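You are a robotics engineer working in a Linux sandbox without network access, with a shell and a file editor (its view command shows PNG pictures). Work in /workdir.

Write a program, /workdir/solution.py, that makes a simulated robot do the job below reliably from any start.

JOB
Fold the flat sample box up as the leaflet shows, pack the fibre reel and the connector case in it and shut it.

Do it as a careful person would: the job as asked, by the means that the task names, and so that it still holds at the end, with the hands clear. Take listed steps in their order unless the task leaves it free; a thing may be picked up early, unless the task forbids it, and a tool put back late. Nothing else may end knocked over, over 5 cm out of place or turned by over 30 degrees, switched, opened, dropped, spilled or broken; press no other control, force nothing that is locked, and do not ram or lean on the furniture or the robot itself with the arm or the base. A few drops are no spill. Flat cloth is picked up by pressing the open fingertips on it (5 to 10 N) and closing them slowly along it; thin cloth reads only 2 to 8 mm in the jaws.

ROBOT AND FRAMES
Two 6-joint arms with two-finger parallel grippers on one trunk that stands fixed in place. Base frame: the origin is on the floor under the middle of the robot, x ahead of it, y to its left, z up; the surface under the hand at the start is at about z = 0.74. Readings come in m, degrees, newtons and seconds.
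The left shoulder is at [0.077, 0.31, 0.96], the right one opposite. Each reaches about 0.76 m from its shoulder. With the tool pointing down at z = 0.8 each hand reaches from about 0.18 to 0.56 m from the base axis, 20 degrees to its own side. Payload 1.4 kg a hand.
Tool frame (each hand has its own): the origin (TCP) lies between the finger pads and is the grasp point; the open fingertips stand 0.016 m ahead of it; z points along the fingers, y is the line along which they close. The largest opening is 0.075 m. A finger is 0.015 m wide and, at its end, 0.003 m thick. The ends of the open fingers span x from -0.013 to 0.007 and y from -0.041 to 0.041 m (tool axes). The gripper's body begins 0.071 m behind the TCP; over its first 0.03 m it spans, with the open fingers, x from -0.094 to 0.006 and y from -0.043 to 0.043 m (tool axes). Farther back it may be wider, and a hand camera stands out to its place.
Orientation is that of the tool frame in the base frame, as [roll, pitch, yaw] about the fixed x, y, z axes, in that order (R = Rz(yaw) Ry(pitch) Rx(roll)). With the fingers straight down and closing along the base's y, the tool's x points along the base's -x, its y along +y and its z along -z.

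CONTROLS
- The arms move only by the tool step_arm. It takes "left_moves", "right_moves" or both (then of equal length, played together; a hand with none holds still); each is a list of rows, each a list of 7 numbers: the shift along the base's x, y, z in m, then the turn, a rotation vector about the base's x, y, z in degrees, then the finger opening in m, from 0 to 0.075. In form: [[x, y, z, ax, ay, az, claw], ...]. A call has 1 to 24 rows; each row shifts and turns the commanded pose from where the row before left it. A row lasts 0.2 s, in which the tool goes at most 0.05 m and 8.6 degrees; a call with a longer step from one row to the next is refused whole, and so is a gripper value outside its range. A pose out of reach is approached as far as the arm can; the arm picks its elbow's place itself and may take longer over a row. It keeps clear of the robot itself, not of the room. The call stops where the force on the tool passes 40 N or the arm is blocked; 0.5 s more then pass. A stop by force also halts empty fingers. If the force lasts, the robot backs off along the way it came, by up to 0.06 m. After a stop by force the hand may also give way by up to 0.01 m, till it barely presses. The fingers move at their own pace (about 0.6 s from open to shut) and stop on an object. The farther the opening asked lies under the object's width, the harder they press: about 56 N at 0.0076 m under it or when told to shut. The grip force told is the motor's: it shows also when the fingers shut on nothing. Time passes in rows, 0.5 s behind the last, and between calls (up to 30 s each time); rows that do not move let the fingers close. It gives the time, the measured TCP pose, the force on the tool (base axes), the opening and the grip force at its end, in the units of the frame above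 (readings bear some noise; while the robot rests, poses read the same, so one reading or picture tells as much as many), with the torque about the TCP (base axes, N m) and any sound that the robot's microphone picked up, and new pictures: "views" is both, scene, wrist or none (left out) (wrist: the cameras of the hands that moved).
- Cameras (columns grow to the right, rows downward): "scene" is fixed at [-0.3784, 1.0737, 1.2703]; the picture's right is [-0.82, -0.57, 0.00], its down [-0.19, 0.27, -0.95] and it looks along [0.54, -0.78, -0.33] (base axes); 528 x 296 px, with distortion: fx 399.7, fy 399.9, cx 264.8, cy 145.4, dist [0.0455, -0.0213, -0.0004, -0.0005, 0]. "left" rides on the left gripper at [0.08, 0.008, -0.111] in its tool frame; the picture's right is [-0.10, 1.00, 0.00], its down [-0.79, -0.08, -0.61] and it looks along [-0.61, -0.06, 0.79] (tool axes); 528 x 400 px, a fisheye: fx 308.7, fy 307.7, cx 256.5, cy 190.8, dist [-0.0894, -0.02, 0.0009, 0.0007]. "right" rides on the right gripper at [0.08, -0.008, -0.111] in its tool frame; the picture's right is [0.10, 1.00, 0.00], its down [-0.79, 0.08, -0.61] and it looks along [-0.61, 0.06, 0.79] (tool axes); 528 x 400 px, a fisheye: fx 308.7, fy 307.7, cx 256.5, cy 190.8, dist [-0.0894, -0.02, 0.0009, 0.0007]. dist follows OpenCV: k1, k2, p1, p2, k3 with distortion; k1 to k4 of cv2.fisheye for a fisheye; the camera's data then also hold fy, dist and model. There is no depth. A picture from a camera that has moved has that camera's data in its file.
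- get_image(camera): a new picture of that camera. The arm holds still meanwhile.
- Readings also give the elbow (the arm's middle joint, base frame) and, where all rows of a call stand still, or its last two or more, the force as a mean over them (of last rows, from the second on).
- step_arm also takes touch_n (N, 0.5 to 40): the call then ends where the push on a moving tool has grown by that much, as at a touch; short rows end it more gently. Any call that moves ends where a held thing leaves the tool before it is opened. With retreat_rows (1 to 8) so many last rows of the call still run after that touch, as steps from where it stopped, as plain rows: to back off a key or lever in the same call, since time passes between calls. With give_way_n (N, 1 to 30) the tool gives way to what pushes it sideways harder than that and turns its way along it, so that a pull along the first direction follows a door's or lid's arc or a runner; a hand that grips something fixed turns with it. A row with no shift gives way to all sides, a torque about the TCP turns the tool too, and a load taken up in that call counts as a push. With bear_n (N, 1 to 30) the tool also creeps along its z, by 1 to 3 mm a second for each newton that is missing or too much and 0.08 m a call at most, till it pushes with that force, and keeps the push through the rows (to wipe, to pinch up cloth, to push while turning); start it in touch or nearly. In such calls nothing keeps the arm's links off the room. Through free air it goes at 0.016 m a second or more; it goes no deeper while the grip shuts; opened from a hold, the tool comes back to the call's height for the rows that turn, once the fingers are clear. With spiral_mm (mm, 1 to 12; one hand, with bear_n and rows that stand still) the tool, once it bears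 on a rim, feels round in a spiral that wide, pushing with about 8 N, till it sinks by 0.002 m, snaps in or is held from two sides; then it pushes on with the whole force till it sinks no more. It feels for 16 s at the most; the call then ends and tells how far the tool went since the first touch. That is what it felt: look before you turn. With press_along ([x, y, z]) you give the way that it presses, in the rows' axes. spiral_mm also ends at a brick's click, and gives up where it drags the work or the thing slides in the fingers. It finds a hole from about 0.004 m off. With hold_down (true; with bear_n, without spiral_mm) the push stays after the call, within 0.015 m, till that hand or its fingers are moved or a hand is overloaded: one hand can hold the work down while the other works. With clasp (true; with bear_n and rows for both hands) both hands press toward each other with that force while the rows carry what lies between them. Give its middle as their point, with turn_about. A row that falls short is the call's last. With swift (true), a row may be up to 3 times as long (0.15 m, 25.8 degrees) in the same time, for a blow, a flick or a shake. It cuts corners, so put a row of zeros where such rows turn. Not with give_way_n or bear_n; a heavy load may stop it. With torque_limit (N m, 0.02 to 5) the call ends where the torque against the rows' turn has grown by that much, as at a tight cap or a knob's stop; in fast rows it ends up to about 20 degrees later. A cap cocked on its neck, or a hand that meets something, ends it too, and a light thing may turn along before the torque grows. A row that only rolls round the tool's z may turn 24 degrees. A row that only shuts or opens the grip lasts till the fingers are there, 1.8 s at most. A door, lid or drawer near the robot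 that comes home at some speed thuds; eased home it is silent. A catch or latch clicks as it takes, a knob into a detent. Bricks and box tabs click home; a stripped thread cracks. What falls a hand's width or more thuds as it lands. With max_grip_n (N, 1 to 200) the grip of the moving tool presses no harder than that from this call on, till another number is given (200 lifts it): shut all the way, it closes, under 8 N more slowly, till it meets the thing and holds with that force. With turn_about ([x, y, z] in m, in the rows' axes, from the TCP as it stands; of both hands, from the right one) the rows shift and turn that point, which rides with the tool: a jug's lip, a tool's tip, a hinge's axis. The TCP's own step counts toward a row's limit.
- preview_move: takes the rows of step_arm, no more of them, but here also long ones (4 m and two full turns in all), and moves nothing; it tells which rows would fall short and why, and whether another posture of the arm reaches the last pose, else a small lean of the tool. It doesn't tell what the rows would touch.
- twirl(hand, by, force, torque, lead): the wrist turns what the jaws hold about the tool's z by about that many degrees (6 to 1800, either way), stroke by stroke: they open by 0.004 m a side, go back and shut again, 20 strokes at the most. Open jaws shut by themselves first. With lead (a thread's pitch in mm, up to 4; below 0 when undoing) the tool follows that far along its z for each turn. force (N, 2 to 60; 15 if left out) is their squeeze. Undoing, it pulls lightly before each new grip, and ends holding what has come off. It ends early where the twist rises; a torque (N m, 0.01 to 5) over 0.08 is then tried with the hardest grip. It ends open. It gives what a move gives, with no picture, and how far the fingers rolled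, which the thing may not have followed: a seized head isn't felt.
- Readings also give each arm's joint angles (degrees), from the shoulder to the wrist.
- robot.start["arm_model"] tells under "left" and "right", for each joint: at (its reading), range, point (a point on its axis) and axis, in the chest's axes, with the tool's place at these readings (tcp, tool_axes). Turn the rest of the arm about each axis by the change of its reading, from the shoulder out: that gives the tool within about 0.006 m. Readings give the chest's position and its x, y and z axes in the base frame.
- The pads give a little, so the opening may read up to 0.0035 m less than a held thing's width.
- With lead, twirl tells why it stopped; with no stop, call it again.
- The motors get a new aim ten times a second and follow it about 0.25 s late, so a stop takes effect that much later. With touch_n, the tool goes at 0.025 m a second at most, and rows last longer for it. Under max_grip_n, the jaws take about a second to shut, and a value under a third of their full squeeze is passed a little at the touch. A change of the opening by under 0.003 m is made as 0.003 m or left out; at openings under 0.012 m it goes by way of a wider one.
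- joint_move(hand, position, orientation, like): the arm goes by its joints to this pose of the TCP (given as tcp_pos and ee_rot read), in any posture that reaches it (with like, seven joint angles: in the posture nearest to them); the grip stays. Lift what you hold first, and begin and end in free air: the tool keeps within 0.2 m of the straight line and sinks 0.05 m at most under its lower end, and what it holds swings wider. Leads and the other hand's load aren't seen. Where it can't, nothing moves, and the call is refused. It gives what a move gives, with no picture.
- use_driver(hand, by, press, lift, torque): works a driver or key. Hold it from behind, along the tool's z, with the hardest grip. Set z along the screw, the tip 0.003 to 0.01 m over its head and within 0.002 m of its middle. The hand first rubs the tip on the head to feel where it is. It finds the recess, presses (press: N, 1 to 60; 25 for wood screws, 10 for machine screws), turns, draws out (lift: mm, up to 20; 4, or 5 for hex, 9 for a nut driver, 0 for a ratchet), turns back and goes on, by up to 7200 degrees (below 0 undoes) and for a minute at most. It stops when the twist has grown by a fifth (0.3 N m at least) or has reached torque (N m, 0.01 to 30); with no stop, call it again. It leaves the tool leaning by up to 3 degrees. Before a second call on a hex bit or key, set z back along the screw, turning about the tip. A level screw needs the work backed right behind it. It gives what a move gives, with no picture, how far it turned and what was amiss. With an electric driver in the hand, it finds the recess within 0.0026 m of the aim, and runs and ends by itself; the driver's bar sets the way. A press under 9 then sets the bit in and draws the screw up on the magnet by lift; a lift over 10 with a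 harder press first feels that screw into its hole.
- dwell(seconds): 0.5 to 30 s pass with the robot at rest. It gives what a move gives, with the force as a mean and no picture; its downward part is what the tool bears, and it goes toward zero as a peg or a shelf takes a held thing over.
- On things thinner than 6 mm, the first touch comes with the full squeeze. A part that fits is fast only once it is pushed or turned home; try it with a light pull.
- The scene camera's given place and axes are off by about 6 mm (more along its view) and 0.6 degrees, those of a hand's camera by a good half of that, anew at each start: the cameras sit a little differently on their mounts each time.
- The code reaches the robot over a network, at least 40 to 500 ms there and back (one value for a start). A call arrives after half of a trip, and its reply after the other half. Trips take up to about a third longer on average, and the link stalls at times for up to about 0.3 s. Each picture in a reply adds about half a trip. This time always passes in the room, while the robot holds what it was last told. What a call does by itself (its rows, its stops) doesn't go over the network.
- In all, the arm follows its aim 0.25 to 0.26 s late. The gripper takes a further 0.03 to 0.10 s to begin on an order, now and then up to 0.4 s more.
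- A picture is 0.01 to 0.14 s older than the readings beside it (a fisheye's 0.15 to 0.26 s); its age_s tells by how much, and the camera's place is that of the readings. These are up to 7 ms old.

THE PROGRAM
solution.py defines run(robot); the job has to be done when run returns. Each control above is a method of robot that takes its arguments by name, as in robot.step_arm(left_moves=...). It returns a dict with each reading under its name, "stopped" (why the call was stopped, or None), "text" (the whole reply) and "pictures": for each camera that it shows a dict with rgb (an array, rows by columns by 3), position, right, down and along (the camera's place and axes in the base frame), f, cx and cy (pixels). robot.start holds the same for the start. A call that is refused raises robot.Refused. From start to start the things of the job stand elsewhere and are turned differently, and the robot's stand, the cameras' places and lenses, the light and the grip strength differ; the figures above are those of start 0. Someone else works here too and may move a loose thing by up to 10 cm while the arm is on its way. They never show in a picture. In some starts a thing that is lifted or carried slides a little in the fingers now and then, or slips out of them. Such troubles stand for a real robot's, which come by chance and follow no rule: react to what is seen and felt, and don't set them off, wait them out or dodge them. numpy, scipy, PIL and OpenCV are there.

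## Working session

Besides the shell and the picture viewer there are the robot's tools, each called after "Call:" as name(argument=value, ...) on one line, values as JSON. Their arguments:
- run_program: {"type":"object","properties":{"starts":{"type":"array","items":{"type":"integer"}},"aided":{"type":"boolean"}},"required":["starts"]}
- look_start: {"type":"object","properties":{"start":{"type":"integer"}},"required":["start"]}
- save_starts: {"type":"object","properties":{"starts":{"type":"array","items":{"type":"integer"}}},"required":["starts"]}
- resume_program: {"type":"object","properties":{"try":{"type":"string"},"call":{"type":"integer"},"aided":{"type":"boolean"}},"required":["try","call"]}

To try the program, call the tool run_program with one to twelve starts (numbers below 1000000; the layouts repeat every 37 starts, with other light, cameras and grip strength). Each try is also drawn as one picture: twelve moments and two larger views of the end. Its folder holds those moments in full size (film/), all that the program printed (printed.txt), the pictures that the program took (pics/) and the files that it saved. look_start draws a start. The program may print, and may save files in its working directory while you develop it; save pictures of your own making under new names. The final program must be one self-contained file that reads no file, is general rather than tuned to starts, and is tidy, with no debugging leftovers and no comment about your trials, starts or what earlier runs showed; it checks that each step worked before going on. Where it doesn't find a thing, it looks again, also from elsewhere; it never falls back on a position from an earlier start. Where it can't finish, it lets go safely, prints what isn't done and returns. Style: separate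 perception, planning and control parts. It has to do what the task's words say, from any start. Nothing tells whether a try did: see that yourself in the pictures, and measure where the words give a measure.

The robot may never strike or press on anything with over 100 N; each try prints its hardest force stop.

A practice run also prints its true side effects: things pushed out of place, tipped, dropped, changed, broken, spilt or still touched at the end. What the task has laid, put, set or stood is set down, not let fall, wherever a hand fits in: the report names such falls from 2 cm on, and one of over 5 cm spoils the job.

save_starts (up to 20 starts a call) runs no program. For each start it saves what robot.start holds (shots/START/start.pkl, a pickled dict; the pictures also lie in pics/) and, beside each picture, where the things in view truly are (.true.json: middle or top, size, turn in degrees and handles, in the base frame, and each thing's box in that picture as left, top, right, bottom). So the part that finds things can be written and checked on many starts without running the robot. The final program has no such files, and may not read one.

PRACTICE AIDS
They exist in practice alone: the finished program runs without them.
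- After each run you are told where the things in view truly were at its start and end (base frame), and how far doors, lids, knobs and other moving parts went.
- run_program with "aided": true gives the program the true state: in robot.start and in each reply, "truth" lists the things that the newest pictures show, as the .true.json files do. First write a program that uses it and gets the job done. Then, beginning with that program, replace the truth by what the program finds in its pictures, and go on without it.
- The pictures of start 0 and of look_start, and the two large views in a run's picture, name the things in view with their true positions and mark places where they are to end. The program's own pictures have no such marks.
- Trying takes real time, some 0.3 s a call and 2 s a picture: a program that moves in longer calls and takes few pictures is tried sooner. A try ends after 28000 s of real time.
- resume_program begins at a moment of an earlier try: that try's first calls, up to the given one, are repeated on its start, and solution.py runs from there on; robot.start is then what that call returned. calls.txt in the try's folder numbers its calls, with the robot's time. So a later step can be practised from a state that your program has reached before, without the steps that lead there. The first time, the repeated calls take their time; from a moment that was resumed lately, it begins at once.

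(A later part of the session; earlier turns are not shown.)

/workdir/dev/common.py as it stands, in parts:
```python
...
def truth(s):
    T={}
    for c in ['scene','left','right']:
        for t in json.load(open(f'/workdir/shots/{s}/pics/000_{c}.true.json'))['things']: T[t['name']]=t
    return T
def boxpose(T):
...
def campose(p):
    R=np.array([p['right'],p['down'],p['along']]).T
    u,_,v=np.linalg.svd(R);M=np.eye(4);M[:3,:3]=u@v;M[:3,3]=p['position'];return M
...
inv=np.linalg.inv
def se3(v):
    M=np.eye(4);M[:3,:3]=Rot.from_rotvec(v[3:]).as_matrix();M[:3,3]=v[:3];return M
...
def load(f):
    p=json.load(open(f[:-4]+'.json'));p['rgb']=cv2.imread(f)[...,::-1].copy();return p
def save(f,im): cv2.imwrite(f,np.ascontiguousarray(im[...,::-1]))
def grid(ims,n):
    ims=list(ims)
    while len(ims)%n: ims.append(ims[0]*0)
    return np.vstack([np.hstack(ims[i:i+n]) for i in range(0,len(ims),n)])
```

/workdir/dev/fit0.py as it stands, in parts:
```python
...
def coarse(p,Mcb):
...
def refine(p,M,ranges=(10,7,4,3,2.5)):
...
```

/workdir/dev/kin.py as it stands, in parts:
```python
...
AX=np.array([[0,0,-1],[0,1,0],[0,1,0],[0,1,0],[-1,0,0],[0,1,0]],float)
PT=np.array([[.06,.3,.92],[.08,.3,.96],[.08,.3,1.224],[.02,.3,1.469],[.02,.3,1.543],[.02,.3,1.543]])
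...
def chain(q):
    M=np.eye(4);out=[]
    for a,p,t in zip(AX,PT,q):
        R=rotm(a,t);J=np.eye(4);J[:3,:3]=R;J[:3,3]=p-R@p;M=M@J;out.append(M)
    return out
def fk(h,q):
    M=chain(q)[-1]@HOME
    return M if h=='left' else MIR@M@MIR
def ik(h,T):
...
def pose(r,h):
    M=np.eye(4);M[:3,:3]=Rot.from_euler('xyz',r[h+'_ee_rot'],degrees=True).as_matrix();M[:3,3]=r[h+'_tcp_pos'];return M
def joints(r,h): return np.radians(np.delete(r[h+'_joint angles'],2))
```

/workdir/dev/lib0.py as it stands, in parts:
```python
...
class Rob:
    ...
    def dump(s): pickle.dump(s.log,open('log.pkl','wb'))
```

Call:
run_program(starts=[1,2,18], aided=true)

```text
start 1: the program ran to its end; ended at 189 s after 59 calls; force stops 0; side effects: none; picture: runs/004_start1/film.png
truly, at the start (base frame, m): flat sample box middle [0.434, 0.067, 0.741], turned -3.0 degrees; fibre reel middle [0.481, -0.137, 0.753], turned -35.0 degrees; flat sample box inside top [0.435, 0.068, 0.743], turned -3.0 degrees; connector case middle [0.465, -0.249, 0.752], turned 51.0 degrees; flat sample box left side middle [0.326, 0.072, 0.741], turned to 0.0 degrees (shut 90.0, open 0.0); flat sample box left back ear middle [0.332, 0.17, 0.741], turned to 0.0 degrees (shut 90.0, open 0.0); flat sample box back wall middle [0.44, 0.165, 0.741], turned to -0.0 degrees (shut 90.0, open 0.0); flat sample box left front ear middle [0.321, -0.028, 0.741], turned to -0.0 degrees (shut 90.0, open 0.0); flat sample box left lid wing middle [0.347, 0.266, 0.741], turned to 0.0 degrees (shut 90.0, open 0.0); flat sample box front wall middle [0.429, -0.032, 0.741], turned to -0.0 degrees (shut 90.0, open 0.0); flat sample box lid middle [0.445, 0.258, 0.741], turned to 0.0 degrees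 (shut 90.0, open 0.0); flat sample box wall top middle [0.428, -0.056, 0.741], turned to -0.0 degrees (shut 90.0, open 0.0); flat sample box inner wall middle [0.427, -0.081, 0.741], turned to 0.0 degrees (shut 90.0, open 0.0); flat sample box right side middle [0.542, 0.061, 0.741], turned to 0.0 degrees (shut 90.0, open 0.0); flat sample box right back ear middle [0.547, 0.158, 0.741], turned to 0.0 degrees (shut 90.0, open 0.0); flat sample box lid flap middle [0.449, 0.346, 0.741], turned to 0.0 degrees (shut 90.0, open 0.0)
truly, at the end (base frame, m): flat sample box middle [0.434, 0.067, 0.741], turned -3.0 degrees; fibre reel middle [0.481, -0.137, 0.753], turned -35.0 degrees; flat sample box inside top [0.435, 0.068, 0.743], turned -3.0 degrees; connector case middle [0.465, -0.249, 0.752], turned 51.0 degrees; flat sample box inner wall middle [0.427, -0.081, 0.741], turned to 0.0 degrees (shut 90.0, open 0.0); flat sample box left front ear middle [0.321, -0.028, 0.741], turned to -0.0 degrees (shut 90.0, open 0.0); flat sample box wall top middle [0.428, -0.056, 0.741], turned to -0.0 degrees (shut 90.0, open 0.0); flat sample box left lid wing middle [0.347, 0.266, 0.741], turned to 0.0 degrees (shut 90.0, open 0.0); flat sample box front wall middle [0.429, -0.032, 0.741], turned to -0.0 degrees (shut 90.0, open 0.0); flat sample box lid flap middle [0.449, 0.346, 0.741], turned to 0.0 degrees (shut 90.0, open 0.0); flat sample box lid middle [0.445, 0.258, 0.741], turned to 0.0 degrees (shut 90.0, open 0.0); flat sample box left back ear middle [0.332, 0.17, 0.741], turned to 0.0 degrees (shut 90.0, open 0.0); flat sample box right front ear middle [0.537, -0.039, 0.741], turned to -0.0 degrees (shut 90.0, open 0.0); flat sample box left side middle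 [0.326, 0.072, 0.741], turned to 0.0 degrees (shut 90.0, open 0.0); flat sample box back wall middle [0.44, 0.165, 0.741], turned to -0.0 degrees (shut 90.0, open 0.0); flat sample box right lid wing middle [0.543, 0.255, 0.741], turned to 0.0 degrees (shut 90.0, open 0.0)
truly, parts that move: flat sample box left side turns from 90 (shut) to 0 (open) degrees: 0 at the start, 0 to 0 on the way, 0 at the end; flat sample box left back ear turns from 90 (shut) to 0 (open) degrees: 0 at the start, 0 to 0 on the way, 0 at the end; flat sample box back wall turns from 90 (shut) to 0 (open) degrees: -0 at the start, -0 to -0 on the way, -0 at the end; flat sample box left front ear turns from 90 (shut) to 0 (open) degrees: -0 at the start, -0 to -0 on the way, -0 at the end; flat sample box left lid wing turns from 90 (shut) to 0 (open) degrees: 0 at the start, 0 to 0 on the way, 0 at the end; flat sample box front wall turns from 90 (shut) to 0 (open) degrees: -0 at the start, -0 to -0 on the way, -0 at the end; flat sample box lid turns from 90 (shut) to 0 (open) degrees: 0 at the start, 0 to 0 on the way, 0 at the end; flat sample box wall top turns from 90 (shut) to 0 (open) degrees: -0 at the start, -0 to -0 on the way, -0 at the end
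wall 139.47611951828003

start 2: the program ran to its end; ended at 218 s after 64 calls; force stops 0; side effects: none; picture: runs/004_start2/film.png
truly, at the start (base frame, m): flat sample box middle [0.377, 0.114, 0.741], turned -11.0 degrees; fibre reel middle [0.32, -0.181, 0.753], turned 161.0 degrees; flat sample box inside top [0.378, 0.116, 0.743], turned -11.0 degrees; connector case middle [0.568, -0.262, 0.752], turned -88.0 degrees; flat sample box left side middle [0.271, 0.134, 0.741], turned to 0.0 degrees (shut 90.0, open 0.0); flat sample box left back ear middle [0.29, 0.23, 0.741], turned to 0.0 degrees (shut 90.0, open 0.0); flat sample box back wall middle [0.396, 0.211, 0.741], turned to -0.0 degrees (shut 90.0, open 0.0); flat sample box left front ear middle [0.252, 0.036, 0.741], turned to -0.0 degrees (shut 90.0, open 0.0); flat sample box front wall middle [0.359, 0.017, 0.741], turned to -0.0 degrees (shut 90.0, open 0.0); flat sample box wall top middle [0.354, -0.007, 0.741], turned to -0.0 degrees (shut 90.0, open 0.0); flat sample box left lid wing middle [0.317, 0.323, 0.741], turned to 0.0 degrees (shut 90.0, open 0.0); flat sample box lid middle [0.413, 0.302, 0.741], turned to 0.0 degrees (shut 90.0, open 0.0); flat sample box inner wall middle [0.349, -0.031, 0.741], turned to 0.0 degrees (shut 90.0, open 0.0); flat sample box right side middle [0.483, 0.094, 0.741], turned to 0.0 degrees (shut 90.0, open 0.0); flat sample box right back ear middle [0.502, 0.19, 0.741], turned to 0.0 degrees (shut 90.0, open 0.0); flat sample box right front ear middle [0.464, -0.005, 0.741], turned to -0.0 degrees (shut 90.0, open 0.0)
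truly, at the end (base frame, m): flat sample box middle [0.377, 0.114, 0.741], turned -11.0 degrees; fibre reel middle [0.32, -0.181, 0.753], turned 161.0 degrees; flat sample box inside top [0.378, 0.116, 0.743], turned -11.0 degrees; connector case middle [0.568, -0.262, 0.752], turned -88.0 degrees; flat sample box left lid wing middle [0.317, 0.323, 0.741], turned to 0.0 degrees (shut 90.0, open 0.0); flat sample box lid flap middle [0.43, 0.389, 0.741], turned to 0.0 degrees (shut 90.0, open 0.0); flat sample box left back ear middle [0.29, 0.23, 0.741], turned to 0.0 degrees (shut 90.0, open 0.0); flat sample box inner wall middle [0.349, -0.031, 0.741], turned to 0.0 degrees (shut 90.0, open 0.0); flat sample box lid middle [0.413, 0.302, 0.741], turned to 0.0 degrees (shut 90.0, open 0.0); flat sample box wall top middle [0.354, -0.007, 0.741], turned to -0.0 degrees (shut 90.0, open 0.0); flat sample box back wall middle [0.396, 0.211, 0.741], turned to -0.0 degrees (shut 90.0, open 0.0); flat sample box front wall middle [0.359, 0.017, 0.741], turned to -0.0 degrees (shut 90.0, open 0.0); flat sample box right front ear middle [0.464, -0.005, 0.741], turned to -0.0 degrees (shut 90.0, open 0.0); flat sample box left side middle [0.271, 0.134, 0.741], turned to 0.0 degrees (shut 90.0, open 0.0); flat sample box left front ear middle [0.252, 0.036, 0.741], turned to -0.0 degrees (shut 90.0, open 0.0); flat sample box right lid wing middle [0.51, 0.286, 0.741], turned to 0.0 degrees (shut 90.0, open 0.0)
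truly, parts that move: flat sample box left side turns from 90 (shut) to 0 (open) degrees: 0 at the start, 0 to 0 on the way, 0 at the end; flat sample box left back ear turns from 90 (shut) to 0 (open) degrees: 0 at the start, 0 to 0 on the way, 0 at the end; flat sample box back wall turns from 90 (shut) to 0 (open) degrees: -0 at the start, -0 to -0 on the way, -0 at the end; flat sample box left front ear turns from 90 (shut) to 0 (open) degrees: -0 at the start, -0 to -0 on the way, -0 at the end; flat sample box front wall turns from 90 (shut) to 0 (open) degrees: -0 at the start, -0 to -0 on the way, -0 at the end; flat sample box wall top turns from 90 (shut) to 0 (open) degrees: -0 at the start, -0 to -0 on the way, -0 at the end; flat sample box left lid wing turns from 90 (shut) to 0 (open) degrees: 0 at the start, 0 to 0 on the way, 0 at the end; flat sample box lid turns from 90 (shut) to 0 (open) degrees: 0 at the start, 0 to 0 on the way, 0 at the end
wall 155.16991901397705

start 18: the program ran to its end; ended at 217 s after 67 calls; force stops 0; side effects: none; picture: runs/004_start18/film.png
truly, at the start (base frame, m): flat sample box middle [0.398, 0.046, 0.741], turned 11.0 degrees; fibre reel middle [0.58, -0.187, 0.753], turned -28.0 degrees; flat sample box inside top [0.398, 0.048, 0.743], turned 11.0 degrees; connector case middle [0.405, -0.185, 0.752], turned -50.0 degrees; flat sample box left back ear middle [0.274, 0.122, 0.741], turned to 0.0 degrees (shut 90.0, open 0.0); flat sample box left side middle [0.292, 0.026, 0.741], turned to 0.0 degrees (shut 90.0, open 0.0); flat sample box back wall middle [0.38, 0.143, 0.741], turned to -0.0 degrees (shut 90.0, open 0.0); flat sample box left lid wing middle [0.266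, 0.219, 0.741], turned to 0.0 degrees (shut 90.0, open 0.0); flat sample box lid middle [0.363, 0.234, 0.741], turned to 0.0 degrees (shut 90.0, open 0.0); flat sample box left front ear middle [0.31, -0.072, 0.741], turned to -0.0 degrees (shut 90.0, open 0.0); flat sample box front wall middle [0.416, -0.05, 0.741], turned to -0.0 degrees (shut 90.0, open 0.0); flat sample box right back ear middle [0.486, 0.162, 0.741], turned to 0.0 degrees (shut 90.0, open 0.0); flat sample box right side middle [0.504, 0.066, 0.741], turned to 0.0 degrees (shut 90.0, open 0.0); flat sample box wall top middle [0.421, -0.075, 0.741], turned to -0.0 degrees (shut 90.0, open 0.0); flat sample box inner wall middle [0.425, -0.099, 0.741], turned to 0.0 degrees (shut 90.0, open 0.0); flat sample box right lid wing middle [0.459, 0.255, 0.741], turned to 0.0 degrees (shut 90.0, open 0.0)
truly, at the end (base frame, m): flat sample box middle [0.398, 0.046, 0.741], turned 11.0 degrees; fibre reel middle [0.58, -0.187, 0.753], turned -28.0 degrees; flat sample box inside top [0.398, 0.048, 0.743], turned 11.0 degrees; connector case middle [0.405, -0.185, 0.752], turned -50.0 degrees; flat sample box inner wall middle [0.425, -0.099, 0.741], turned to 0.0 degrees (shut 90.0, open 0.0); flat sample box left front ear middle [0.31, -0.072, 0.741], turned to -0.0 degrees (shut 90.0, open 0.0); flat sample box wall top middle [0.421, -0.075, 0.741], turned to -0.0 degrees (shut 90.0, open 0.0); flat sample box front wall middle [0.416, -0.05, 0.741], turned to -0.0 degrees (shut 90.0, open 0.0); flat sample box lid flap middle [0.347, 0.321, 0.741], turned to 0.0 degrees (shut 90.0, open 0.0); flat sample box left side middle [0.292, 0.026, 0.741], turned to 0.0 degrees (shut 90.0, open 0.0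); flat sample box right front ear middle [0.523, -0.033, 0.741], turned to -0.0 degrees (shut 90.0, open 0.0); flat sample box left lid wing middle [0.266, 0.219, 0.741], turned to 0.0 degrees (shut 90.0, open 0.0); flat sample box lid middle [0.363, 0.234, 0.741], turned to 0.0 degrees (shut 90.0, open 0.0); flat sample box right lid wing middle [0.459, 0.255, 0.741], turned to 0.0 degrees (shut 90.0, open 0.0); flat sample box right side middle [0.504, 0.066, 0.741], turned to 0.0 degrees (shut 90.0, open 0.0); flat sample box left back ear middle [0.274, 0.122, 0.741], turned to 0.0 degrees (shut 90.0, open 0.0)
truly, parts that move: flat sample box left back ear turns from 90 (shut) to 0 (open) degrees: 0 at the start, 0 to 0 on the way, 0 at the end; flat sample box left side turns from 90 (shut) to 0 (open) degrees: 0 at the start, 0 to 0 on the way, 0 at the end; flat sample box back wall turns from 90 (shut) to 0 (open) degrees: -0 at the start, -0 to -0 on the way, -0 at the end; flat sample box left lid wing turns from 90 (shut) to 0 (open) degrees: 0 at the start, 0 to 0 on the way, 0 at the end; flat sample box lid turns from 90 (shut) to 0 (open) degrees: 0 at the start, 0 to 0 on the way, 0 at the end; flat sample box left front ear turns from 90 (shut) to 0 (open) degrees: -0 at the start, -0 to -0 on the way, -0 at the end; flat sample box front wall turns from 90 (shut) to 0 (open) degrees: -0 at the start, -0 to -0 on the way, -0 at the end; flat sample box right back ear turns from 90 (shut) to 0 (open) degrees: 0 at the start, 0 to 0 on the way, 0 at the end
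wall 160.1786651611328
```

```bash
cd /workdir/dev; cat > an1.py <<'E'
from lib0 import *
import fit0
np.set_printoptions(precision=2)
D={}
for s in(1,2,18):
    L=pickle.load(open(f'../runs/004_start{s}/log.pkl','rb'));B=boxpose(truth(s))
    for h in('left','right'):
        rows=[]
        for i,e in enumerate(L[1:],1):
            r=e['r']
            if h not in e['path'] or h not in r.get('pictures',{}): continue
            p=r['pictures'][h];q=joints(r,h);q=ik(h,pose(r,h)) if ik(h,pose(r,h)) is not None else q
            try: M,n,er=fit0.refine(p,fit0.coarse(p,inv(campose(p))@B))
            except Exception as ex: continue
            qc=ik(h,e['cmd'][h]);path=[ik(h,T) for T in e['path'][h]]
            rows.append(dict(q=q,qc=qc,path=path,C=B@inv(M),C0=campose(p),n=n,er=er,T=pose(r,h),F=r[h+'_force'],Mo=r[h+'_moment']))
        D[s,h]=rows
pickle.dump(D,open('cal.pkl','wb'))
for k in [(1,'left'),(2,'right')]:
  print(k)
  for r in D[k][:20]:
    X=inv(r['T'])@r['C0'];qt=ik(k[1],r['C']@inv(X))
    P=[x for x in r['path'] if x is not None];last=(P[-1]-P[max(-len(P),-6)])
    print(r['n'],round(r['er'],2),np.degrees(r['q']).round(),'true-read',np.degrees(qt-r['q']).round(1) if qt is not None else None,'cmd-read',np.degrees(r['qc']-r['q']).round(1),np.degrees(last).round())
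E
python3 an1.py
```

```text
(1, 'left')
355 0.25 [ 55.  26. 100.  61. 114. -15.] true-read [-0.4  2.9 -3.8  3.6  2.8  1.4] cmd-read [ 0.2  0.5  1.3 -1.   1.1 -0.9] [  5.   1.   6.  -7.   6. -11.]
413 0.25 [ 13.  26. 100.  60.  91.  29.] true-read [ 0.2  3.  -5.5  4.8  2.7  1.4] cmd-read [-0.2  0.5  0.5 -0.7 -0.9  0.7] [-8. -0.  1. -2. -5.  8.]
256 0.25 [ 34.  21. 103.  37.  82. -49.] true-read [ 0.1  2.4 -4.   4.9  2.5  1.6] cmd-read [-0.1 -1.8  1.  -1.  -1.  -1.1] [  1.  -1.   1.  -3.  -4. -15.]
322 0.26 [ 33.  18. 118.  25.  88. -72.] true-read [ 0.8  1.9 -3.1  4.6  2.1  2.1] cmd-read [-0.4 -1.5  0.5 -0.7  0.9 -0.8] [ -1.  -1.   9.  -8.   5. -14.]
508 0.24 [ 53.  35.  76.  65. 113.  76.] true-read [-0.9  2.6 -4.6  4.7  3.   0.3] cmd-read [ 0.2  1.2 -0.8  0.4  0.5  0.8] [ 2.  4. -7.  9. -1. 21.]
414 0.23 [  4.  10. 116.  66.  62. -69.] true-read [ 1.   2.1 -3.6  3.1  1.7  2.7] cmd-read [-0.2  0.6 -1.1  1.1 -0.6 -0.9] [ -9.   5.  -5.  15.  -2. -29.]
392 0.25 [ 34.  42.  77.  77. 107. -69.] true-read [ 0.1  4.3 -7.2  6.1  1.7  1.9] cmd-read [ 0.3  1.1 -0.7  0.9  1.4 -0.6] [  6.  10. -11.   5.  13.  -2.]
384 0.25 [ 44.  20. 108.  58. 103. -63.] true-read [ 0.1  2.8 -3.9  4.3  2.4  1.6] cmd-read [ 0.4 -1.3  1.2 -1.1 -0.7  0.7] [  5. -12.  15. -10.  -2.   4.]
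420 0.25 [34. 35. 82. 74. 86. 16.] true-read [-0.1  3.6 -6.1  4.8  3.3  1.2] cmd-read [-0.6  1.1 -1.3  1.  -0.8  0.6] [-2. -0. -0. -0. -4. 14.]
456 0.25 [ -3.  10. 116.  68.  65. -70.] true-read [ 1.4  2.2 -3.7  3.   1.6  3.3] cmd-read [-0.1 -0.8  0.3  1.2 -1.1 -0.9] [-15.  -1.   2.   8.  -6. -31.]
335 0.25 [ 17.  26.  88.  56.  64. -84.] true-read [ 0.3  2.7 -5.1  5.6  2.   1.8] cmd-read [ 0.2  1.1 -1.6 -0.1  0.3 -0.7] [  5.   8. -12.  -4.   1.  -8.]
352 0.24 [ 13.  23. 105.  24.  72. -27.] true-read [ 0.6  2.1 -4.1  5.   2.   1.4] cmd-read [-0.3 -1.6  0.6 -0.8  0.7  0.6] [-1. -1.  5. -8.  4. 17.]
338 0.19 [ 52.  26.  88.  53. 114.  15.] true-read [-0.3  2.5 -3.8  3.7  2.6  0.5] cmd-read [-0.1  1.9 -2.2  1.3  0.9  0.7] [  8.   7. -12.  13.   7.  11.]
471 0.25 [37. 39. 64. 75. 93. 71.] true-read [-0.5  4.  -7.3  6.3  3.2  0.4] cmd-read [-0.7  1.2 -0.7  0.7 -1.   0.5] [-3.  1. -0.  1. -6. 12.]
421 0.24 [ 47.  10. 105.  63. 104. -34.] true-read [ 0.1  2.8 -3.2  3.4  2.5  1.8] cmd-read [-0.  -1.3  1.2 -1.   1.  -1.2] [  2.  -8.  10.  -3.   1. -16.]
336 0.13 [ 46.  10. 104.  41.  97.   1.] true-read [-0.4  2.3 -3.4  4.1  2.6  0.4] cmd-read [ 0.1 -0.   0.5 -0.8 -0.7  0.9] [  1.  -0.   2. -10.  -1.  13.]
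470 0.25 [29. 20. 90. 69. 75. 24.] true-read [-0.1  3.2 -4.7  4.   3.3  1.1] cmd-read [-0.6  1.1 -0.8  0.3 -1.   0.6] [-6.  4. -3.  8. -8.  6.]
470 0.25 [ 21.  38.  63.  80. 101. -15.] true-read [ 0.8  4.8 -8.6  6.3  2.1  2.3] cmd-read [-0.9  1.2 -0.3 -1.   1.  -1.2] [ -3.   5.  -6.  -1.  11. -15.]
411 0.24 [ 12.  -2. 133.  32.  95. -47.] true-read [ 1.6  2.3 -3.1  3.8  2.5  3.1] cmd-read [-0.6 -1.   0.8 -0.7 -0.7 -1. ] [ -7. -23.  36. -25.  -7. -21.]
521 0.24 [ 5. 33. 77. 77. 66. 16.] true-read [ 0.3  4.  -7.   5.2  2.5  1.5] cmd-read [-0.5  1.2 -1.   0.5 -1.   0.8] [-2.  5. -6.  5. -8. 12.]
(2, 'right')
391 0.13 [  1.  21. 101.  62.  67. -46.] true-read [ 1.1  2.6 -2.9  2.9  2.3 -0.1] cmd-read [ 0.5  0.6 -0.3 -1.2 -1.  -0.5] [ 5.  6. -4. -2. -4. -4.]
490 0.24 [ 50.  16. 106.  31.  99.  -2.] true-read [-0.9  2.6 -1.9  2.3  1.2 -2.4] cmd-read [ 0.4  1.8 -2.  -0.6  1.1  0.9] [ 8.  4. -5. -1.  8.  5.]
269 0.18 [53. 49. 67. 45. 75. -2.] true-read [-1.6 -0.9  3.   0.7  1.2 -3.4] cmd-read [ 0.7  2.2 -2.9  1.3 -0.8  0.1] [  2.  22. -27.  11. -16.  -1.]
486 0.24 [  1.  39.  66.  74.  64. -43.] true-read [ 1.5  4.4 -6.2  4.8  2.2 -0.1] cmd-read [-0.3  1.2 -0.9  0.4 -1.1 -0.4] [-6.  4. -9.  7. -0. -5.]
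521 0.13 [32. 36. 70. 62. 64. -3.] true-read [ 0.2  3.2 -4.2  4.2  2.1 -1.6] cmd-read [-0.1  1.9 -1.8 -0.4  0.6  1. ] [13.  4. -6. -3.  1. 18.]
216 0.26 [ 20. -13. 151.  26.  64. -82.] true-read [-14.8  11.8  -7.8  11.1  -5.8 -22.4] cmd-read [ 0.3 -1.   1.  -0.9 -0.6  0.1] [ -7. -12.  16.  -4.  -3. -22.]
391 0.19 [47. 44. 75. 35. 89. -6.] true-read [-0.6  3.2 -4.2  4.   1.4 -2.2] cmd-read [ 0.9  2.2 -2.4  1.4  1.1  1.5] [  4.  22. -38.  17.   7.  20.]
426 0.21 [ 28.  -3. 118.  58.  66. -48.] true-read [-0.   3.4 -2.1  2.2  2.2 -1.6] cmd-read [ 0.7 -0.5  0.9 -0.  -0.7  0.4] [-10. -16.   9.  17.  -8. -20.]
517 0.24 [ 32.  30. 106.  40.  56.  51.] true-read [-0.1  3.  -3.8  3.9  2.5 -1.6] cmd-read [ 0.9  1.1 -0.5 -1.3 -1.3  1.5] [ 1.  4.  0. -6. -2. 19.]
283 0.13 [ 10.  30. 115.  25.  44.  72.] true-read [ 1.3  2.7 -3.9  3.5  2.9  0.3] cmd-read [ 0.1 -1.2  1.2 -1.5 -1.2  1.3] [-7. -0.  3. -5. -3.  9.]
441 0.24 [ 64.  35.  72.  49.  85. -14.] true-read [-1.   2.2 -2.4  3.7  1.6 -2.3] cmd-read [ 0.6  1.1 -0.7  0.7  0.8 -0.5] [0. 0. 0. 0. 0. 0.]
375 0.19 [ 49.  27.  98.  35.  74. -21.] true-read [-1.1  2.6 -2.5  3.9  1.6 -2.3] cmd-read [ 0.4 -2.5  2.5 -1.9 -0.9 -0.3] [-11.  -7.  17.  -9.  -9.  -5.]
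509 0.24 [ 39.  19.  99.  35.  83. -15.] true-read [-0.1  3.1 -2.6  2.8  1.6 -1.8] cmd-read [ 0.4 -1.6 -0.4  0.6  1.1  1.3] [-4. -2. -1.  1.  4.  3.]
446 0.22 [ 48.  35.  78.  61.  70. -57.] true-read [-0.7  2.8 -3.3  4.1  2.3 -1.9] cmd-read [ 0.8  1.1 -0.6  0.1 -0.7 -0.3] [  3.   7.  -9.   9.  -3. -13.]
210 0.4 [ 38.  -4. 124.  26.  94. -34.] true-read [-17.6   6.8  -2.1  -0.6 -21.4 -15.9] cmd-read [ 0.5 -0.7  0.6 -0.9  1.5  1.5] [ -4. -11.  11.  -9.   9.   7.]
279 0.22 [ 43.  32. 102.  22.  94.  86.] true-read [-0.4  3.  -3.7  3.7  2.6 -1.8] cmd-read [ 1.3  0.9 -1.1 -0.4 -0.4  1.4] [ 1.  4. -2. -2. -2. 18.]
392 0.22 [40. 39. 74. 36. 77. 36.] true-read [ 0.2  3.  -4.   3.7  2.3 -1.1] cmd-read [-0.1  1.4 -1.4  0.8 -0.7 -0.3] [ -1.   4. -12.   8.  -6. -17.]
455 0.23 [ 56.  27.  99.  23.  88. -12.] true-read [-0.9  2.7 -2.5  3.2  1.4 -1.9] cmd-read [ 0.7 -1.7  0.7 -0.7  0.9 -0.4] [  5.  -4.   7.  -4.   4. -13.]
454 0.24 [63. 48. 53. 70. 82.  1.] true-read [-0.9  2.9 -4.   4.3  2.2 -2.5] cmd-read [ 0.6  1.8 -2.4  1.5 -0.7  1.1] [  4.  17. -33.  30.  -6.   8.]
205 0.6 [ 43.   7. 124.  23.  77. -50.] true-read [  1.1  -7.5  14.2 -13.6   4.3   4.8] cmd-read [ 0.2 -1.8  1.3 -0.9 -0.6 -0.1] [ -7.  -7.  11.  -8.  -4. -13.]
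numpy/_core/fromnumeric.py:3860: RuntimeWarning: Mean of empty slice.
  return _methods._mean(a, axis=axis, dtype=dtype,
numpy/_core/_methods.py:144: RuntimeWarning: invalid value encountered in scalar divide
  ret = ret.dtype.type(ret / rcount)
```

```bash
cd /workdir/dev; cat >> kin.py <<'E'
MASS=[(1,1.47,[.08,.3,1.09]),(2,.98,[.03,.3,1.35]),(3,.47,[.02,.3,1.52]),(4,.40,[.02,.3,1.543]),(5,.75,[.02,.225,1.543])]
def jac(q):
    ch=chain(q);A=np.array([M[:3,:3]@a for M,a in zip(ch,AX)]);P=np.array([M[:3,:3]@p+M[:3,3] for M,p in zip(ch,PT)]);return ch,A,P
def grav(q):
    ch,A,P=jac(q);t=np.zeros(6)
    for j,m,c in MASS:
        c=ch[j][:3,:3]@c+ch[j][:3,3];t[:j+1]+=(np.cross(c-P[:j+1],[0,0,-9.81*m])*A[:j+1]).sum(1)
    return t
E
cat > an2.py <<'E'
from lib0 import *
np.set_printoptions(precision=2)
D=pickle.load(open('cal.pkl','rb'))
def err(A,B):
    E=inv(A)@B;return np.r_[E[:3,3]*1000,Rot.from_matrix(E[:3,:3]).as_rotvec()*1000]
for mode in ('off','off+flex','off+flex+mount','off+flex+mount+play'):
  print(mode)
  for k,rows in D.items():
    h=k[1];rows=[r for r in rows if r['n']>330 and r['er']<.3];G=[grav(r['q']) for r in rows];X=np.mean([inv(r['T'])@r['C0'] for r in rows],0)
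    def f(x,raw=False):
        o=[]
        for r,g in zip(rows,G):
            q=r['q']+np.radians(x[:6]+('flex' in mode)*x[6:12]*g+('play' in mode)*x[18:24]*np.tanh(g/.05))
            T=fk(h,q)@se3(x[12:18]*1e-3*('mount' in mode));e=err(T,r['C']@inv(X));o.append(e if raw else e*[1,1,1,.2,.2,.2])
        return np.array(o) if raw else np.r_[np.ravel(o),x[:6]/2,x[6:12],x[12:15]/3,x[15:18]/6,x[18:]/.5]
    r=least_squares(f,np.zeros(24),loss='soft_l1');e=f(r.x,True)
    print(k,len(rows),np.sqrt((e**2).mean(0)).round(1),*([r.x[:6],r.x[6:12],r.x[12:18].round(1),r.x[18:]] if 'mount' in mode else []))
print(grav(rows[0]['q']))
E
python3 an2.py
```

```text
off
(1, 'left') 23 [5.  3.5 2.3 8.7 6.7 5.4]
(1, 'right') 26 [ 5.7  5.4  2.2  6.5 10.1  5.2]
(2, 'left') 23 [5.6 5.2 3.7 6.5 6.4 6.5]
(2, 'right') 18 [4.  3.7 2.7 6.8 5.7 3.6]
(18, 'left') 22 [2.4 2.7 1.8 6.4 7.1 5.1]
(18, 'right') 17 [ 2.8  4.8  3.3  9.  13.6  7.7]
off+flex
(1, 'left') 23 [ 4.3  3.3  2.1 11.4  5.3  5.2]
(1, 'right') 26 [4.  5.3 1.6 8.4 8.8 5.3]
(2, 'left') 23 [5.4 4.9 2.  9.3 6.8 6.9]
(2, 'right') 18 [3.9 3.7 2.  7.  5.9 3.8]
(18, 'left') 22 [2.5 2.2 1.7 7.2 5.5 5.1]
(18, 'right') 17 [ 2.9  3.1  1.9 10.9 11.6  6.1]
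off+flex+mount
(1, 'left') 23 [2.2 2.9 1.7 8.7 4.9 5.1] [-0.24  2.69 -5.09  3.89  2.4   1.1 ] [ 0.   -0.09  0.41  0.63 -0.78 -0.  ] [-6.6 -1.6 -0.5 -1.7 -7.2 -0.3] [0. 0. 0. 0. 0. 0.]
(1, 'right') 26 [2.4 2.9 1.7 5.1 5.9 5.6] [-1.09  1.41 -3.69  2.82 -0.41  1.05] [-0.   -0.02  0.44  0.31  0.97  0.  ] [ 7.6  0.8 -5.5 -5.6 -2.5  0.3] [0. 0. 0. 0. 0. 0.]
(2, 'left') 23 [3.4 3.4 1.5 5.6 4.7 6.8] [-0.78  4.71 -5.89  5.29 -0.69 -2.77] [ 0.   -0.22  0.32  0.44 -0.41 -0.  ] [-5.6  3.2  8.3 -8.7 -3.   0.5] [0. 0. 0. 0. 0. 0.]
(2, 'right') 18 [3.8 3.  1.7 6.2 4.9 3.8] [-0.48  2.53 -4.55  3.93  2.01 -1.83] [ 0.   -0.07  0.3   0.26  1.11 -0.  ] [-0.4 -0.6  6.9 -6.5  3.9 -0.6] [0. 0. 0. 0. 0. 0.]
(18, 'left') 22 [2.6 1.9 1.4 5.7 4.6 5.3] [-0.03  1.89 -2.74  3.09  0.64 -3.51] [ 0.   -0.06  0.03  1.07 -0.69  0.  ] [-0.6  0.1  4.3 -4.2 -2.4  0.9] [0. 0. 0. 0. 0. 0.]
(18, 'right') 17 [1.4 1.9 1.1 6.7 8.4 7.3] [ 0.   -1.32  0.95 -1.02 -0.01  2.22] [0.   0.07 0.01 0.2  1.1  0.  ] [ -0.6   4.6  -4.5  -0.1 -16.1   0.3] [0. 0. 0. 0. 0. 0.]
off+flex+mount+play
(1, 'left') 23 [2.2 2.9 1.7 8.8 4.9 5.1] [-0.23  2.6  -4.86  3.86  2.38  1.1 ] [ 0.   -0.09  0.39  0.55  0.03  0.  ] [-6.6 -1.6 -0.7 -1.4 -7.1 -0.3] [-0.    0.1  -0.12  0.05 -0.19  0.  ]
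(1, 'right') 26 [2.5 2.8 1.7 5.5 5.6 5.5] [-1.11  1.34 -3.71  2.9  -0.47  1.02] [-0.   -0.02  0.45  0.45  2.11  0.  ] [ 7.7  0.7 -5.3 -5.1 -2.7  0.3] [-0.    0.07 -0.11 -0.1  -0.23  0.  ]
(2, 'left') 23 [3.4 3.3 1.4 5.7 4.5 6.8] [-0.8   4.71 -6.16  5.38 -0.68 -2.79] [-0.   -0.23  0.38 -0.35  0.41 -0.  ] [-5.6  3.2  8.4 -9.  -2.8  0.5] [-0.    0.12 -0.12  0.27 -0.19  0.  ]
(2, 'right') 18 [3.9 2.9 1.6 6.4 4.7 3.8] [-0.48  2.23 -4.56  4.08  1.99 -1.83] [-0.   -0.06  0.33  0.34 -0.05  0.  ] [-0.7 -0.8  7.5 -7.3  3.5 -0.6] [-0.    0.09 -0.12 -0.12  0.31  0.  ]
(18, 'left') 22 [2.6 1.9 1.4 6.  4.4 5.3] [-0.03  1.8  -2.69  3.07  0.66 -3.51] [ 0.   -0.06  0.05  1.12 -0.18 -0.  ] [-0.6  0.1  4.3 -4.  -2.5  0.9] [-0.    0.08 -0.1  -0.03 -0.14  0.  ]
(18, 'right') 17 [1.4 1.9 1.1 6.7 8.  7.3] [-0.   -1.27  0.93 -1.01 -0.02  2.21] [-0.    0.07  0.    0.18  0.18  0.  ] [ -0.7   4.5  -4.5   0.1 -16.7   0.3] [ 0.   -0.07  0.05  0.03  0.21  0.  ]
[0.   9.01 5.   0.25 0.14 0.  ]
```

```bash
cd /workdir/dev; cat > an2.py <<'E'
from lib0 import *
import sys
np.set_printoptions(precision=2)
D=pickle.load(open('cal.pkl','rb'))
def err(A,B):
    E=inv(A)@B;return np.r_[E[:3,3]*1000,Rot.from_matrix(E[:3,:3]).as_rotvec()*1000]
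for mode in ('base','gain','base+gain','hyst','base+gain+hyst'):
  print(mode)
  for k,rows in D.items():
    h=k[1];rows=[r for r in rows if r['n']>330 and r['er']<.3];G=[grav(r['q']) for r in rows];X=np.mean([inv(r['T'])@r['C0'] for r in rows],0);qm=np.mean([r['q'] for r in rows],0)
    def f(x,raw=False):
        o=[]
        for r,g in zip(rows,G):
            q=r['q']+np.radians(x[:6]+x[6:12]*g+('gain' in mode)*x[18:24]*(r['q']-qm)+('hyst' in mode)*x[30:36]*np.tanh(np.degrees(r['qc']-r['q'])*2))
            T=se3([.06,.3 if h=='left' else -.3,.92,0,0,0])@se3(x[24:30]*1e-3*('base' in mode))@se3([-.06,-.3 if h=='left' else .3,-.92,0,0,0])@fk(h,q)@se3(x[12:18]*1e-3);e=err(T,r['C']@inv(X));o.append(e if raw else e*[1,1,1,.2,.2,.2])
        return np.array(o) if raw else np.r_[np.ravel(o),x[:6]/2,x[6:12],x[12:15]/3,x[15:18]/6,x[18:24]/2,x[24:30]/8,x[30:]]
    r=least_squares(f,np.zeros(36),loss='soft_l1');e=f(r.x,True)
    print(k,len(rows),np.sqrt((e**2).mean(0)).round(1),*([r.x[:6],r.x[6:12],r.x[12:18].round(1),'\n    ',r.x[18:24],r.x[24:30].round(1),r.x[30:]] if 'base+gain+h' in mode else []))
E
python3 an2.py
```

```text
base
(1, 'left') 23 [0.6 0.8 0.5 3.9 3.2 5.1]
(1, 'right') 26 [0.7 1.1 1.1 2.5 3.  5.1]
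(2, 'left') 23 [0.6 1.  0.5 3.2 4.1 6.3]
(2, 'right') 18 [1.3 1.1 1.2 3.5 3.5 3.6]
(18, 'left') 22 [0.8 0.6 0.7 3.2 3.5 4.4]
(18, 'right') 17 [1.  1.7 0.8 6.  7.6 7.2]
gain
(1, 'left') 23 [1.5 1.4 1.4 7.8 4.6 7.6]
(1, 'right') 26 [1.9 1.9 1.6 6.2 6.1 8.9]
(2, 'left') 23 [ 1.4  2.   1.1  6.3  6.  11.7]
(2, 'right') 18 [2.5 1.9 1.4 5.4 5.2 8.4]
(18, 'left') 22 [1.4 1.2 1.2 5.6 6.8 6. ]
(18, 'right') 17 [0.9 1.7 1.1 6.4 6.6 7.1]
base+gain
(1, 'left') 23 [0.5 0.7 0.5 4.  3.2 4.2]
(1, 'right') 26 [0.7 1.1 1.2 2.2 3.2 3.9]
(2, 'left') 23 [0.6 0.9 0.5 2.9 3.6 5.2]
(2, 'right') 18 [1.2 0.9 1.  3.3 3.3 3.7]
(18, 'left') 22 [0.8 0.6 0.6 3.1 3.6 3.9]
(18, 'right') 17 [0.9 1.7 0.8 5.8 6.6 6.5]
hyst
(1, 'left') 23 [1.7 2.2 1.6 6.4 4.5 4.5]
(1, 'right') 26 [2.4 2.9 1.7 4.9 5.5 4.4]
(2, 'left') 23 [2.4 2.9 1.2 5.5 4.5 5.8]
(2, 'right') 18 [3.1 2.2 1.2 5.1 3.7 4.5]
(18, 'left') 22 [2.3 1.8 1.2 4.8 3.7 3.8]
(18, 'right') 17 [1.3 1.8 1.  6.5 8.  6.4]
base+gain+hyst
(1, 'left') 23 [0.5 0.5 0.4 2.9 1.9 2.2] [0.24 0.25 0.26 3.22 1.85 1.69] [-0.    0.02 -0.02  0.69  0.11  0.  ] [-5.9 -0.7 -5.1 -0.2 -7.7 -0.6] 
     [ 0.05  0.64  0.24  0.13 -0.2   0.09] [ 13.8  -2.2  -4.9   3.8 -18.7  -0.2] [-0.28 -0.07 -0.03 -0.12 -0.2  -0.29]
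(1, 'right') 26 [0.5 0.9 1.1 2.1 2.7 2.7] [-0.27 -1.08  1.4   1.9  -0.53  1.75] [-0.    0.08  0.02  0.77  0.1   0.  ] [ 9.6  1.7 -8.1 -3.6 -4.2  0.4] 
     [ 0.26  0.07  0.02  0.36 -0.3  -0.05] [14.4  0.5 -1.6 -1.8 -9.3 -0.2] [-0.29 -0.11 -0.05 -0.07 -0.17 -0.17]
(2, 'left') 23 [0.5 0.7 0.2 2.4 2.9 4.1] [-0.66 -0.43 -0.2   4.57 -0.81 -2.63] [-0.    0.    0.07 -0.03 -0.    0.  ] [-4.5  2.4  1.8 -3.9 -5.7  0.5] 
     [-0.16  0.11 -0.37 -1.01  0.11 -0.16] [18.4 -3.  -6.9  3.5 -2.   0.6] [-0.2  -0.09 -0.03 -0.12 -0.24 -0.24]
(2, 'right') 18 [1.  0.8 0.8 2.7 2.5 2. ] [ 0.69  0.63 -0.03  2.57  2.07 -0.79] [ 0.   -0.03  0.07  0.54  0.14 -0.  ] [ 0.5  1.1  2.4 -2.  -3.1 -0.6] 
     [-0.32  0.32 -0.13  0.44 -0.46  0.02] [14.7  2.2 -0.7 -1.8 -3.3  0.6] [-0.25 -0.13 -0.02 -0.17 -0.15 -0.25]
(18, 'left') 22 [0.5 0.5 0.4 2.1 3.  2.1] [-0.2  -0.21  0.36  1.7   0.13 -3.65] [-0.    0.1   0.    0.62  0.04 -0.  ] [ 0.2  0.4 -0.7 -3.2 -3.2  0.8] 
     [-0.25 -0.35  0.09 -0.07 -0.05  0.05] [  9.1  -3.8  -1.1   6.1 -14.1   0.2] [-0.26 -0.1  -0.03 -0.1  -0.18 -0.22]
(18, 'right') 17 [0.7 1.5 0.7 5.7 6.4 5.6] [-0.24  0.5   0.09 -0.8  -0.47  2.28] [-0.   -0.07  0.07 -0.29 -0.36  0.  ] [  0.1   4.7  -2.4  -0.5 -11.4   0.3] 
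     [ 0.16  0.78  0.11 -0.43 -0.69 -0.21] [-3.4 -1.8  1.7 -2.5 -8.6 -0.2] [-0.18  0.   -0.05 -0.09 -0.05 -0.01]
```

```bash
cd /workdir/dev; python3 -c "
from lib0 import *
L=pickle.load(open('../runs/004_start18/log.pkl','rb'))
ims=[]
for e in L[-4:]:
    r=e['r'];p=r['pictures']['right'];print(r['right_width'],r['right_grip_force'])
    im=(255*(p['rgb']/255.)**.55).astype(np.uint8)[100:400];ims.append(cv2.resize(im,None,fx=1.6,fy=1.6,interpolation=cv2.INTER_CUBIC))
save('/tmp/a.png',grid(ims,2))
ims=[]
for s,(x,y) in [(15,(250,70)),(6,(250,50)),(22,(275,130)),(1,(295,60)),(3,(290,70)),(8,(260,100))]:
    p=pickle.load(open(f'../shots/{s}/start.pkl','rb'))['pictures']['scene'];im=np.pad(p['rgb'],((100,100),(100,100),(0,0)))[y+100-70:y+100+70,x+100-90:x+100+90]
    ims.append(cv2.resize((255*(im/255.)**.5).astype(np.uint8),None,fx=3,fy=3,interpolation=cv2.INTER_CUBIC))
save('/tmp/b.png',grid(ims,3))
"
```

```text
0.075 0.0
0.0499 0.0
0.0251 0.1
0.0 45.1
```

View /tmp/a.png

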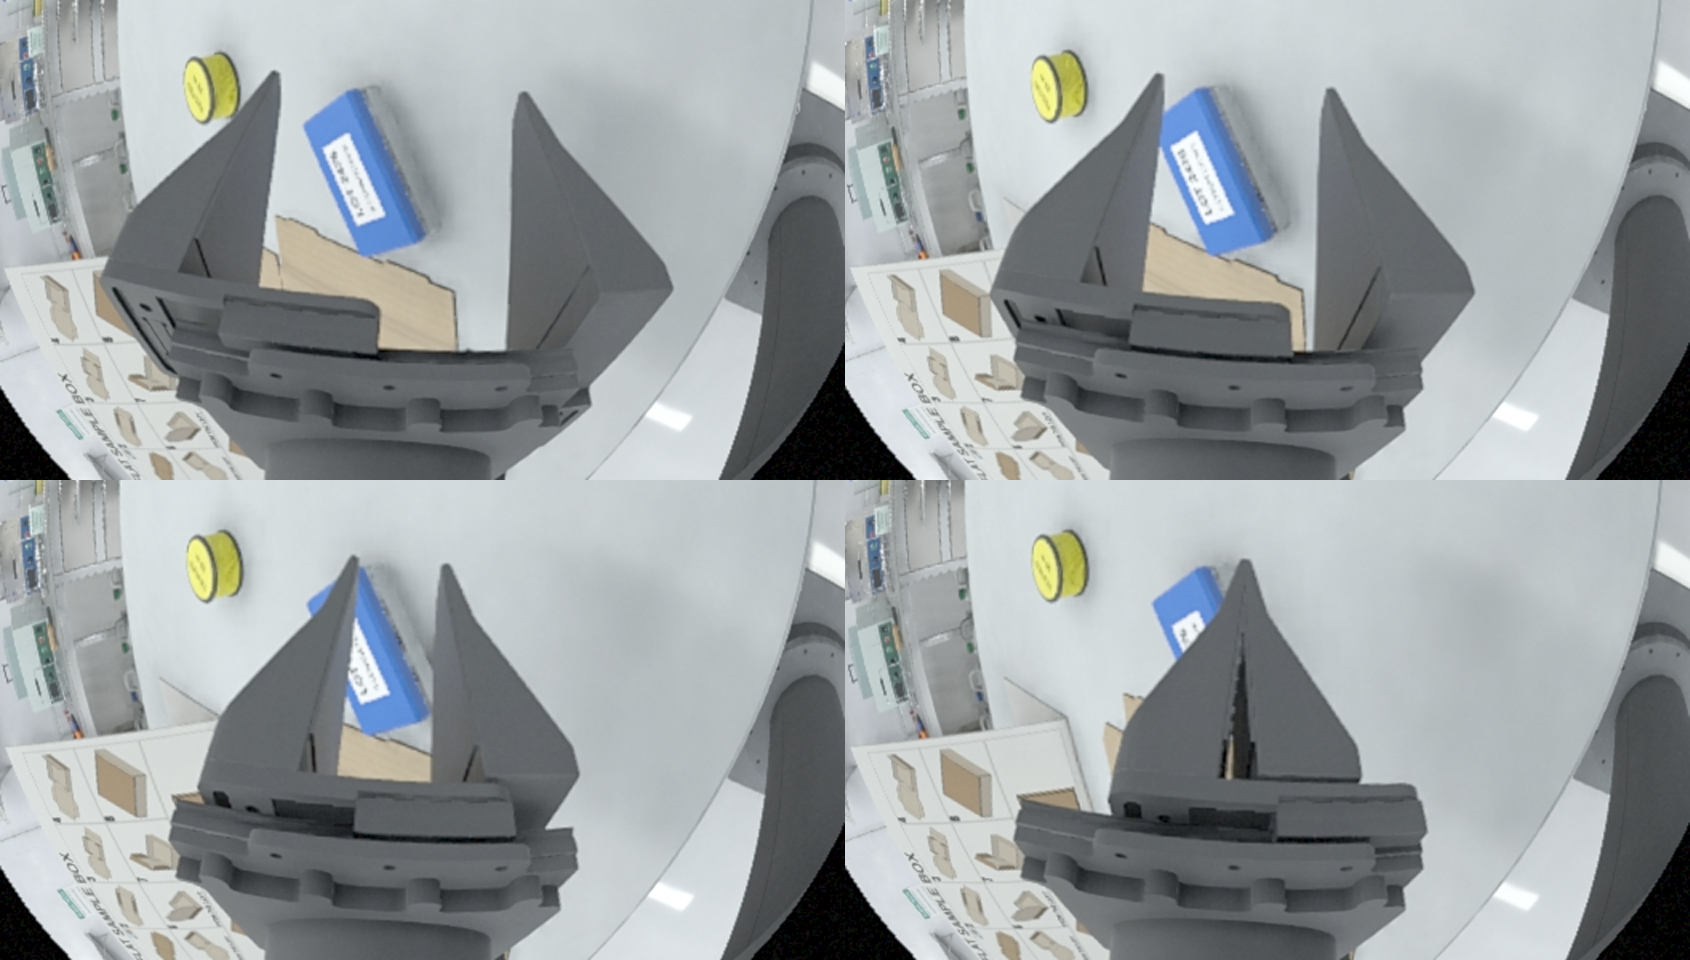

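View /tmp/b.png

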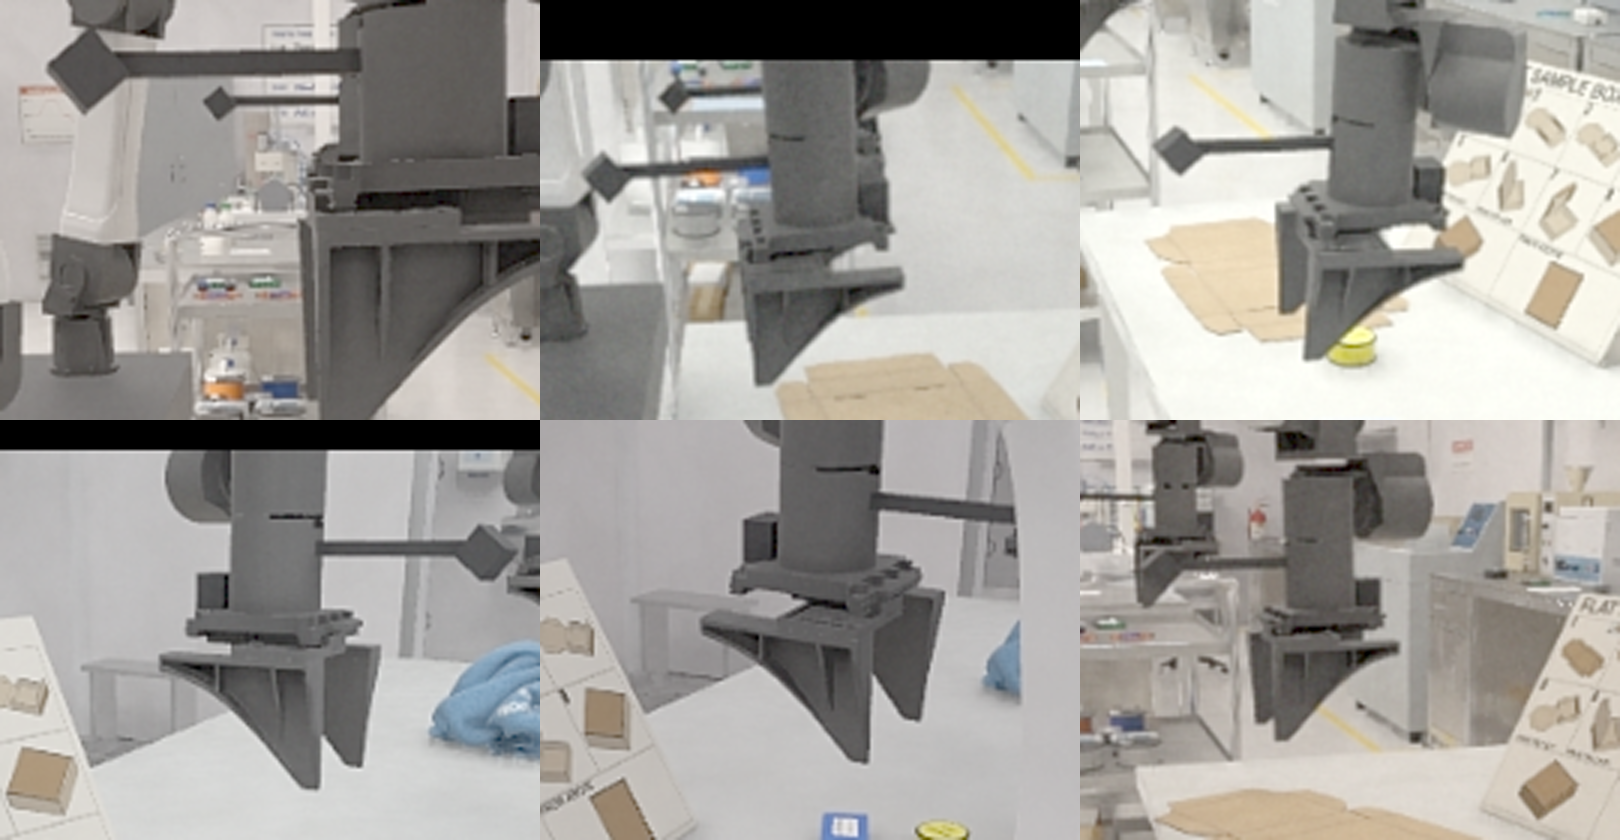

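```bash
cd /workdir/dev; cat >> common.py <<'E'
def unproj(p,uv):
    uv=np.asarray(uv,float);x=(uv[...,0]-p['cx'])/p['f'];y=(uv[...,1]-p['cy'])/p['fy'];k=p['dist']
    if p['model']=='fisheye':
        d=np.hypot(x,y)+1e-12;t=d.copy()
        for _ in range(12):t2=t*t;t=d/(1+t2*(k[0]+t2*(k[1]+t2*(k[2]+t2*k[3]))))
        return np.stack([x/d*np.sin(t),y/d*np.sin(t),np.cos(t)],-1)
    q=cv2.undistortPoints(np.stack([x,y],-1).reshape(-1,1,2),np.eye(3),np.array(k,float)).reshape(uv.shape)
    v=np.concatenate([q,np.ones(uv.shape[:-1]+(1,))],-1);return v/np.linalg.norm(v,axis=-1,keepdims=True)
E
python3 -c "
from lib0 import *
L=pickle.load(open('../runs/004_start18/log.pkl','rb'))
r=L[-1]['r'];p=r['pictures']['right'];X=inv(pose(r,'right'))@campose(p);print(X)
X=se3(np.array([0.1,4.7,-2.4,-.5,-11.4,.3])*1e-3)@X
def tri(obs):
    A=[];b=[]
    for (u,v),dy in obs:
        d=X[:3,:3]@unproj(p,[(u+.5)/1.6-.5,(v+.5)/1.6-.5+100]);o=X[:3,3]-[0,dy,0];P=np.eye(3)-np.outer(d,d);A.append(P);b.append(P@o)
    return (np.linalg.lstsq(np.vstack(A),np.concatenate(b),rcond=None)[0]*1000).round(1)
W=[.0375,.025,.0125,0]
def R(pts,s=1): return tri([((u-845*(i%2),v-480*(i//2)),s*W[i]) for i,(u,v) in enumerate(pts)])
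print('tip',R([(524,92),(1330,88),(446,565)]),R([(275,71),(1158,74),(355,556)],-1))
print('root outer',R([(672,288),(1474,292),(578,773),(1361,773)]),R([(101,277),(992,291),(200,778),(1113,778)],-1))
print('knee',R([(664,265),(1466,265),(573,747),(1358,745)]),R([(130,213),(1016,221),(219,710),(1126,710)],-1))
print('waist',R([(560,150),(1364,143),(478,620),(1268,616)]))
print('root inner',R([(597,288),(1392,290),(488,778)]))
print('pad back',R([(514,118),(1322,110),(439,588)]))
for (u,v) in [(514,118),(511,200),(508,280),(507,345)]:
    d=X[:3,:3]@unproj(p,[(u+.5)/1.6-.5,(v+.5)/1.6-.5+100]);o=X[:3,3];print(((o+d*(.0375-o[1])/d[1])*1000).round(1))
"

```

```text
[[ 0.0965 -0.7868 -0.6096  0.0812]
 [ 0.9953  0.0767  0.0585 -0.0084]
 [ 0.0007 -0.6124  0.7905 -0.1115]
 [ 0.      0.      0.      1.    ]]
tip [ 5.5  1.8 16.1] [ 6.7 -1.1 14.8]
root outer [  8.2  23.6 -61.8] [  7.9 -22.4 -68.1]
knee [  7.6  24.1 -54.4] [  5.7 -23.8 -48.3]
waist [  6.2   7.4 -12.2]
root inner [  2.5   7.1 -57.4]
pad back [-4.1  0.9 16.8]
[-3.  37.5 13.7]
[-20.8  37.5  -5.6]
[-35.8  37.5 -25.9]
[-44.9  37.5 -44.5]
```

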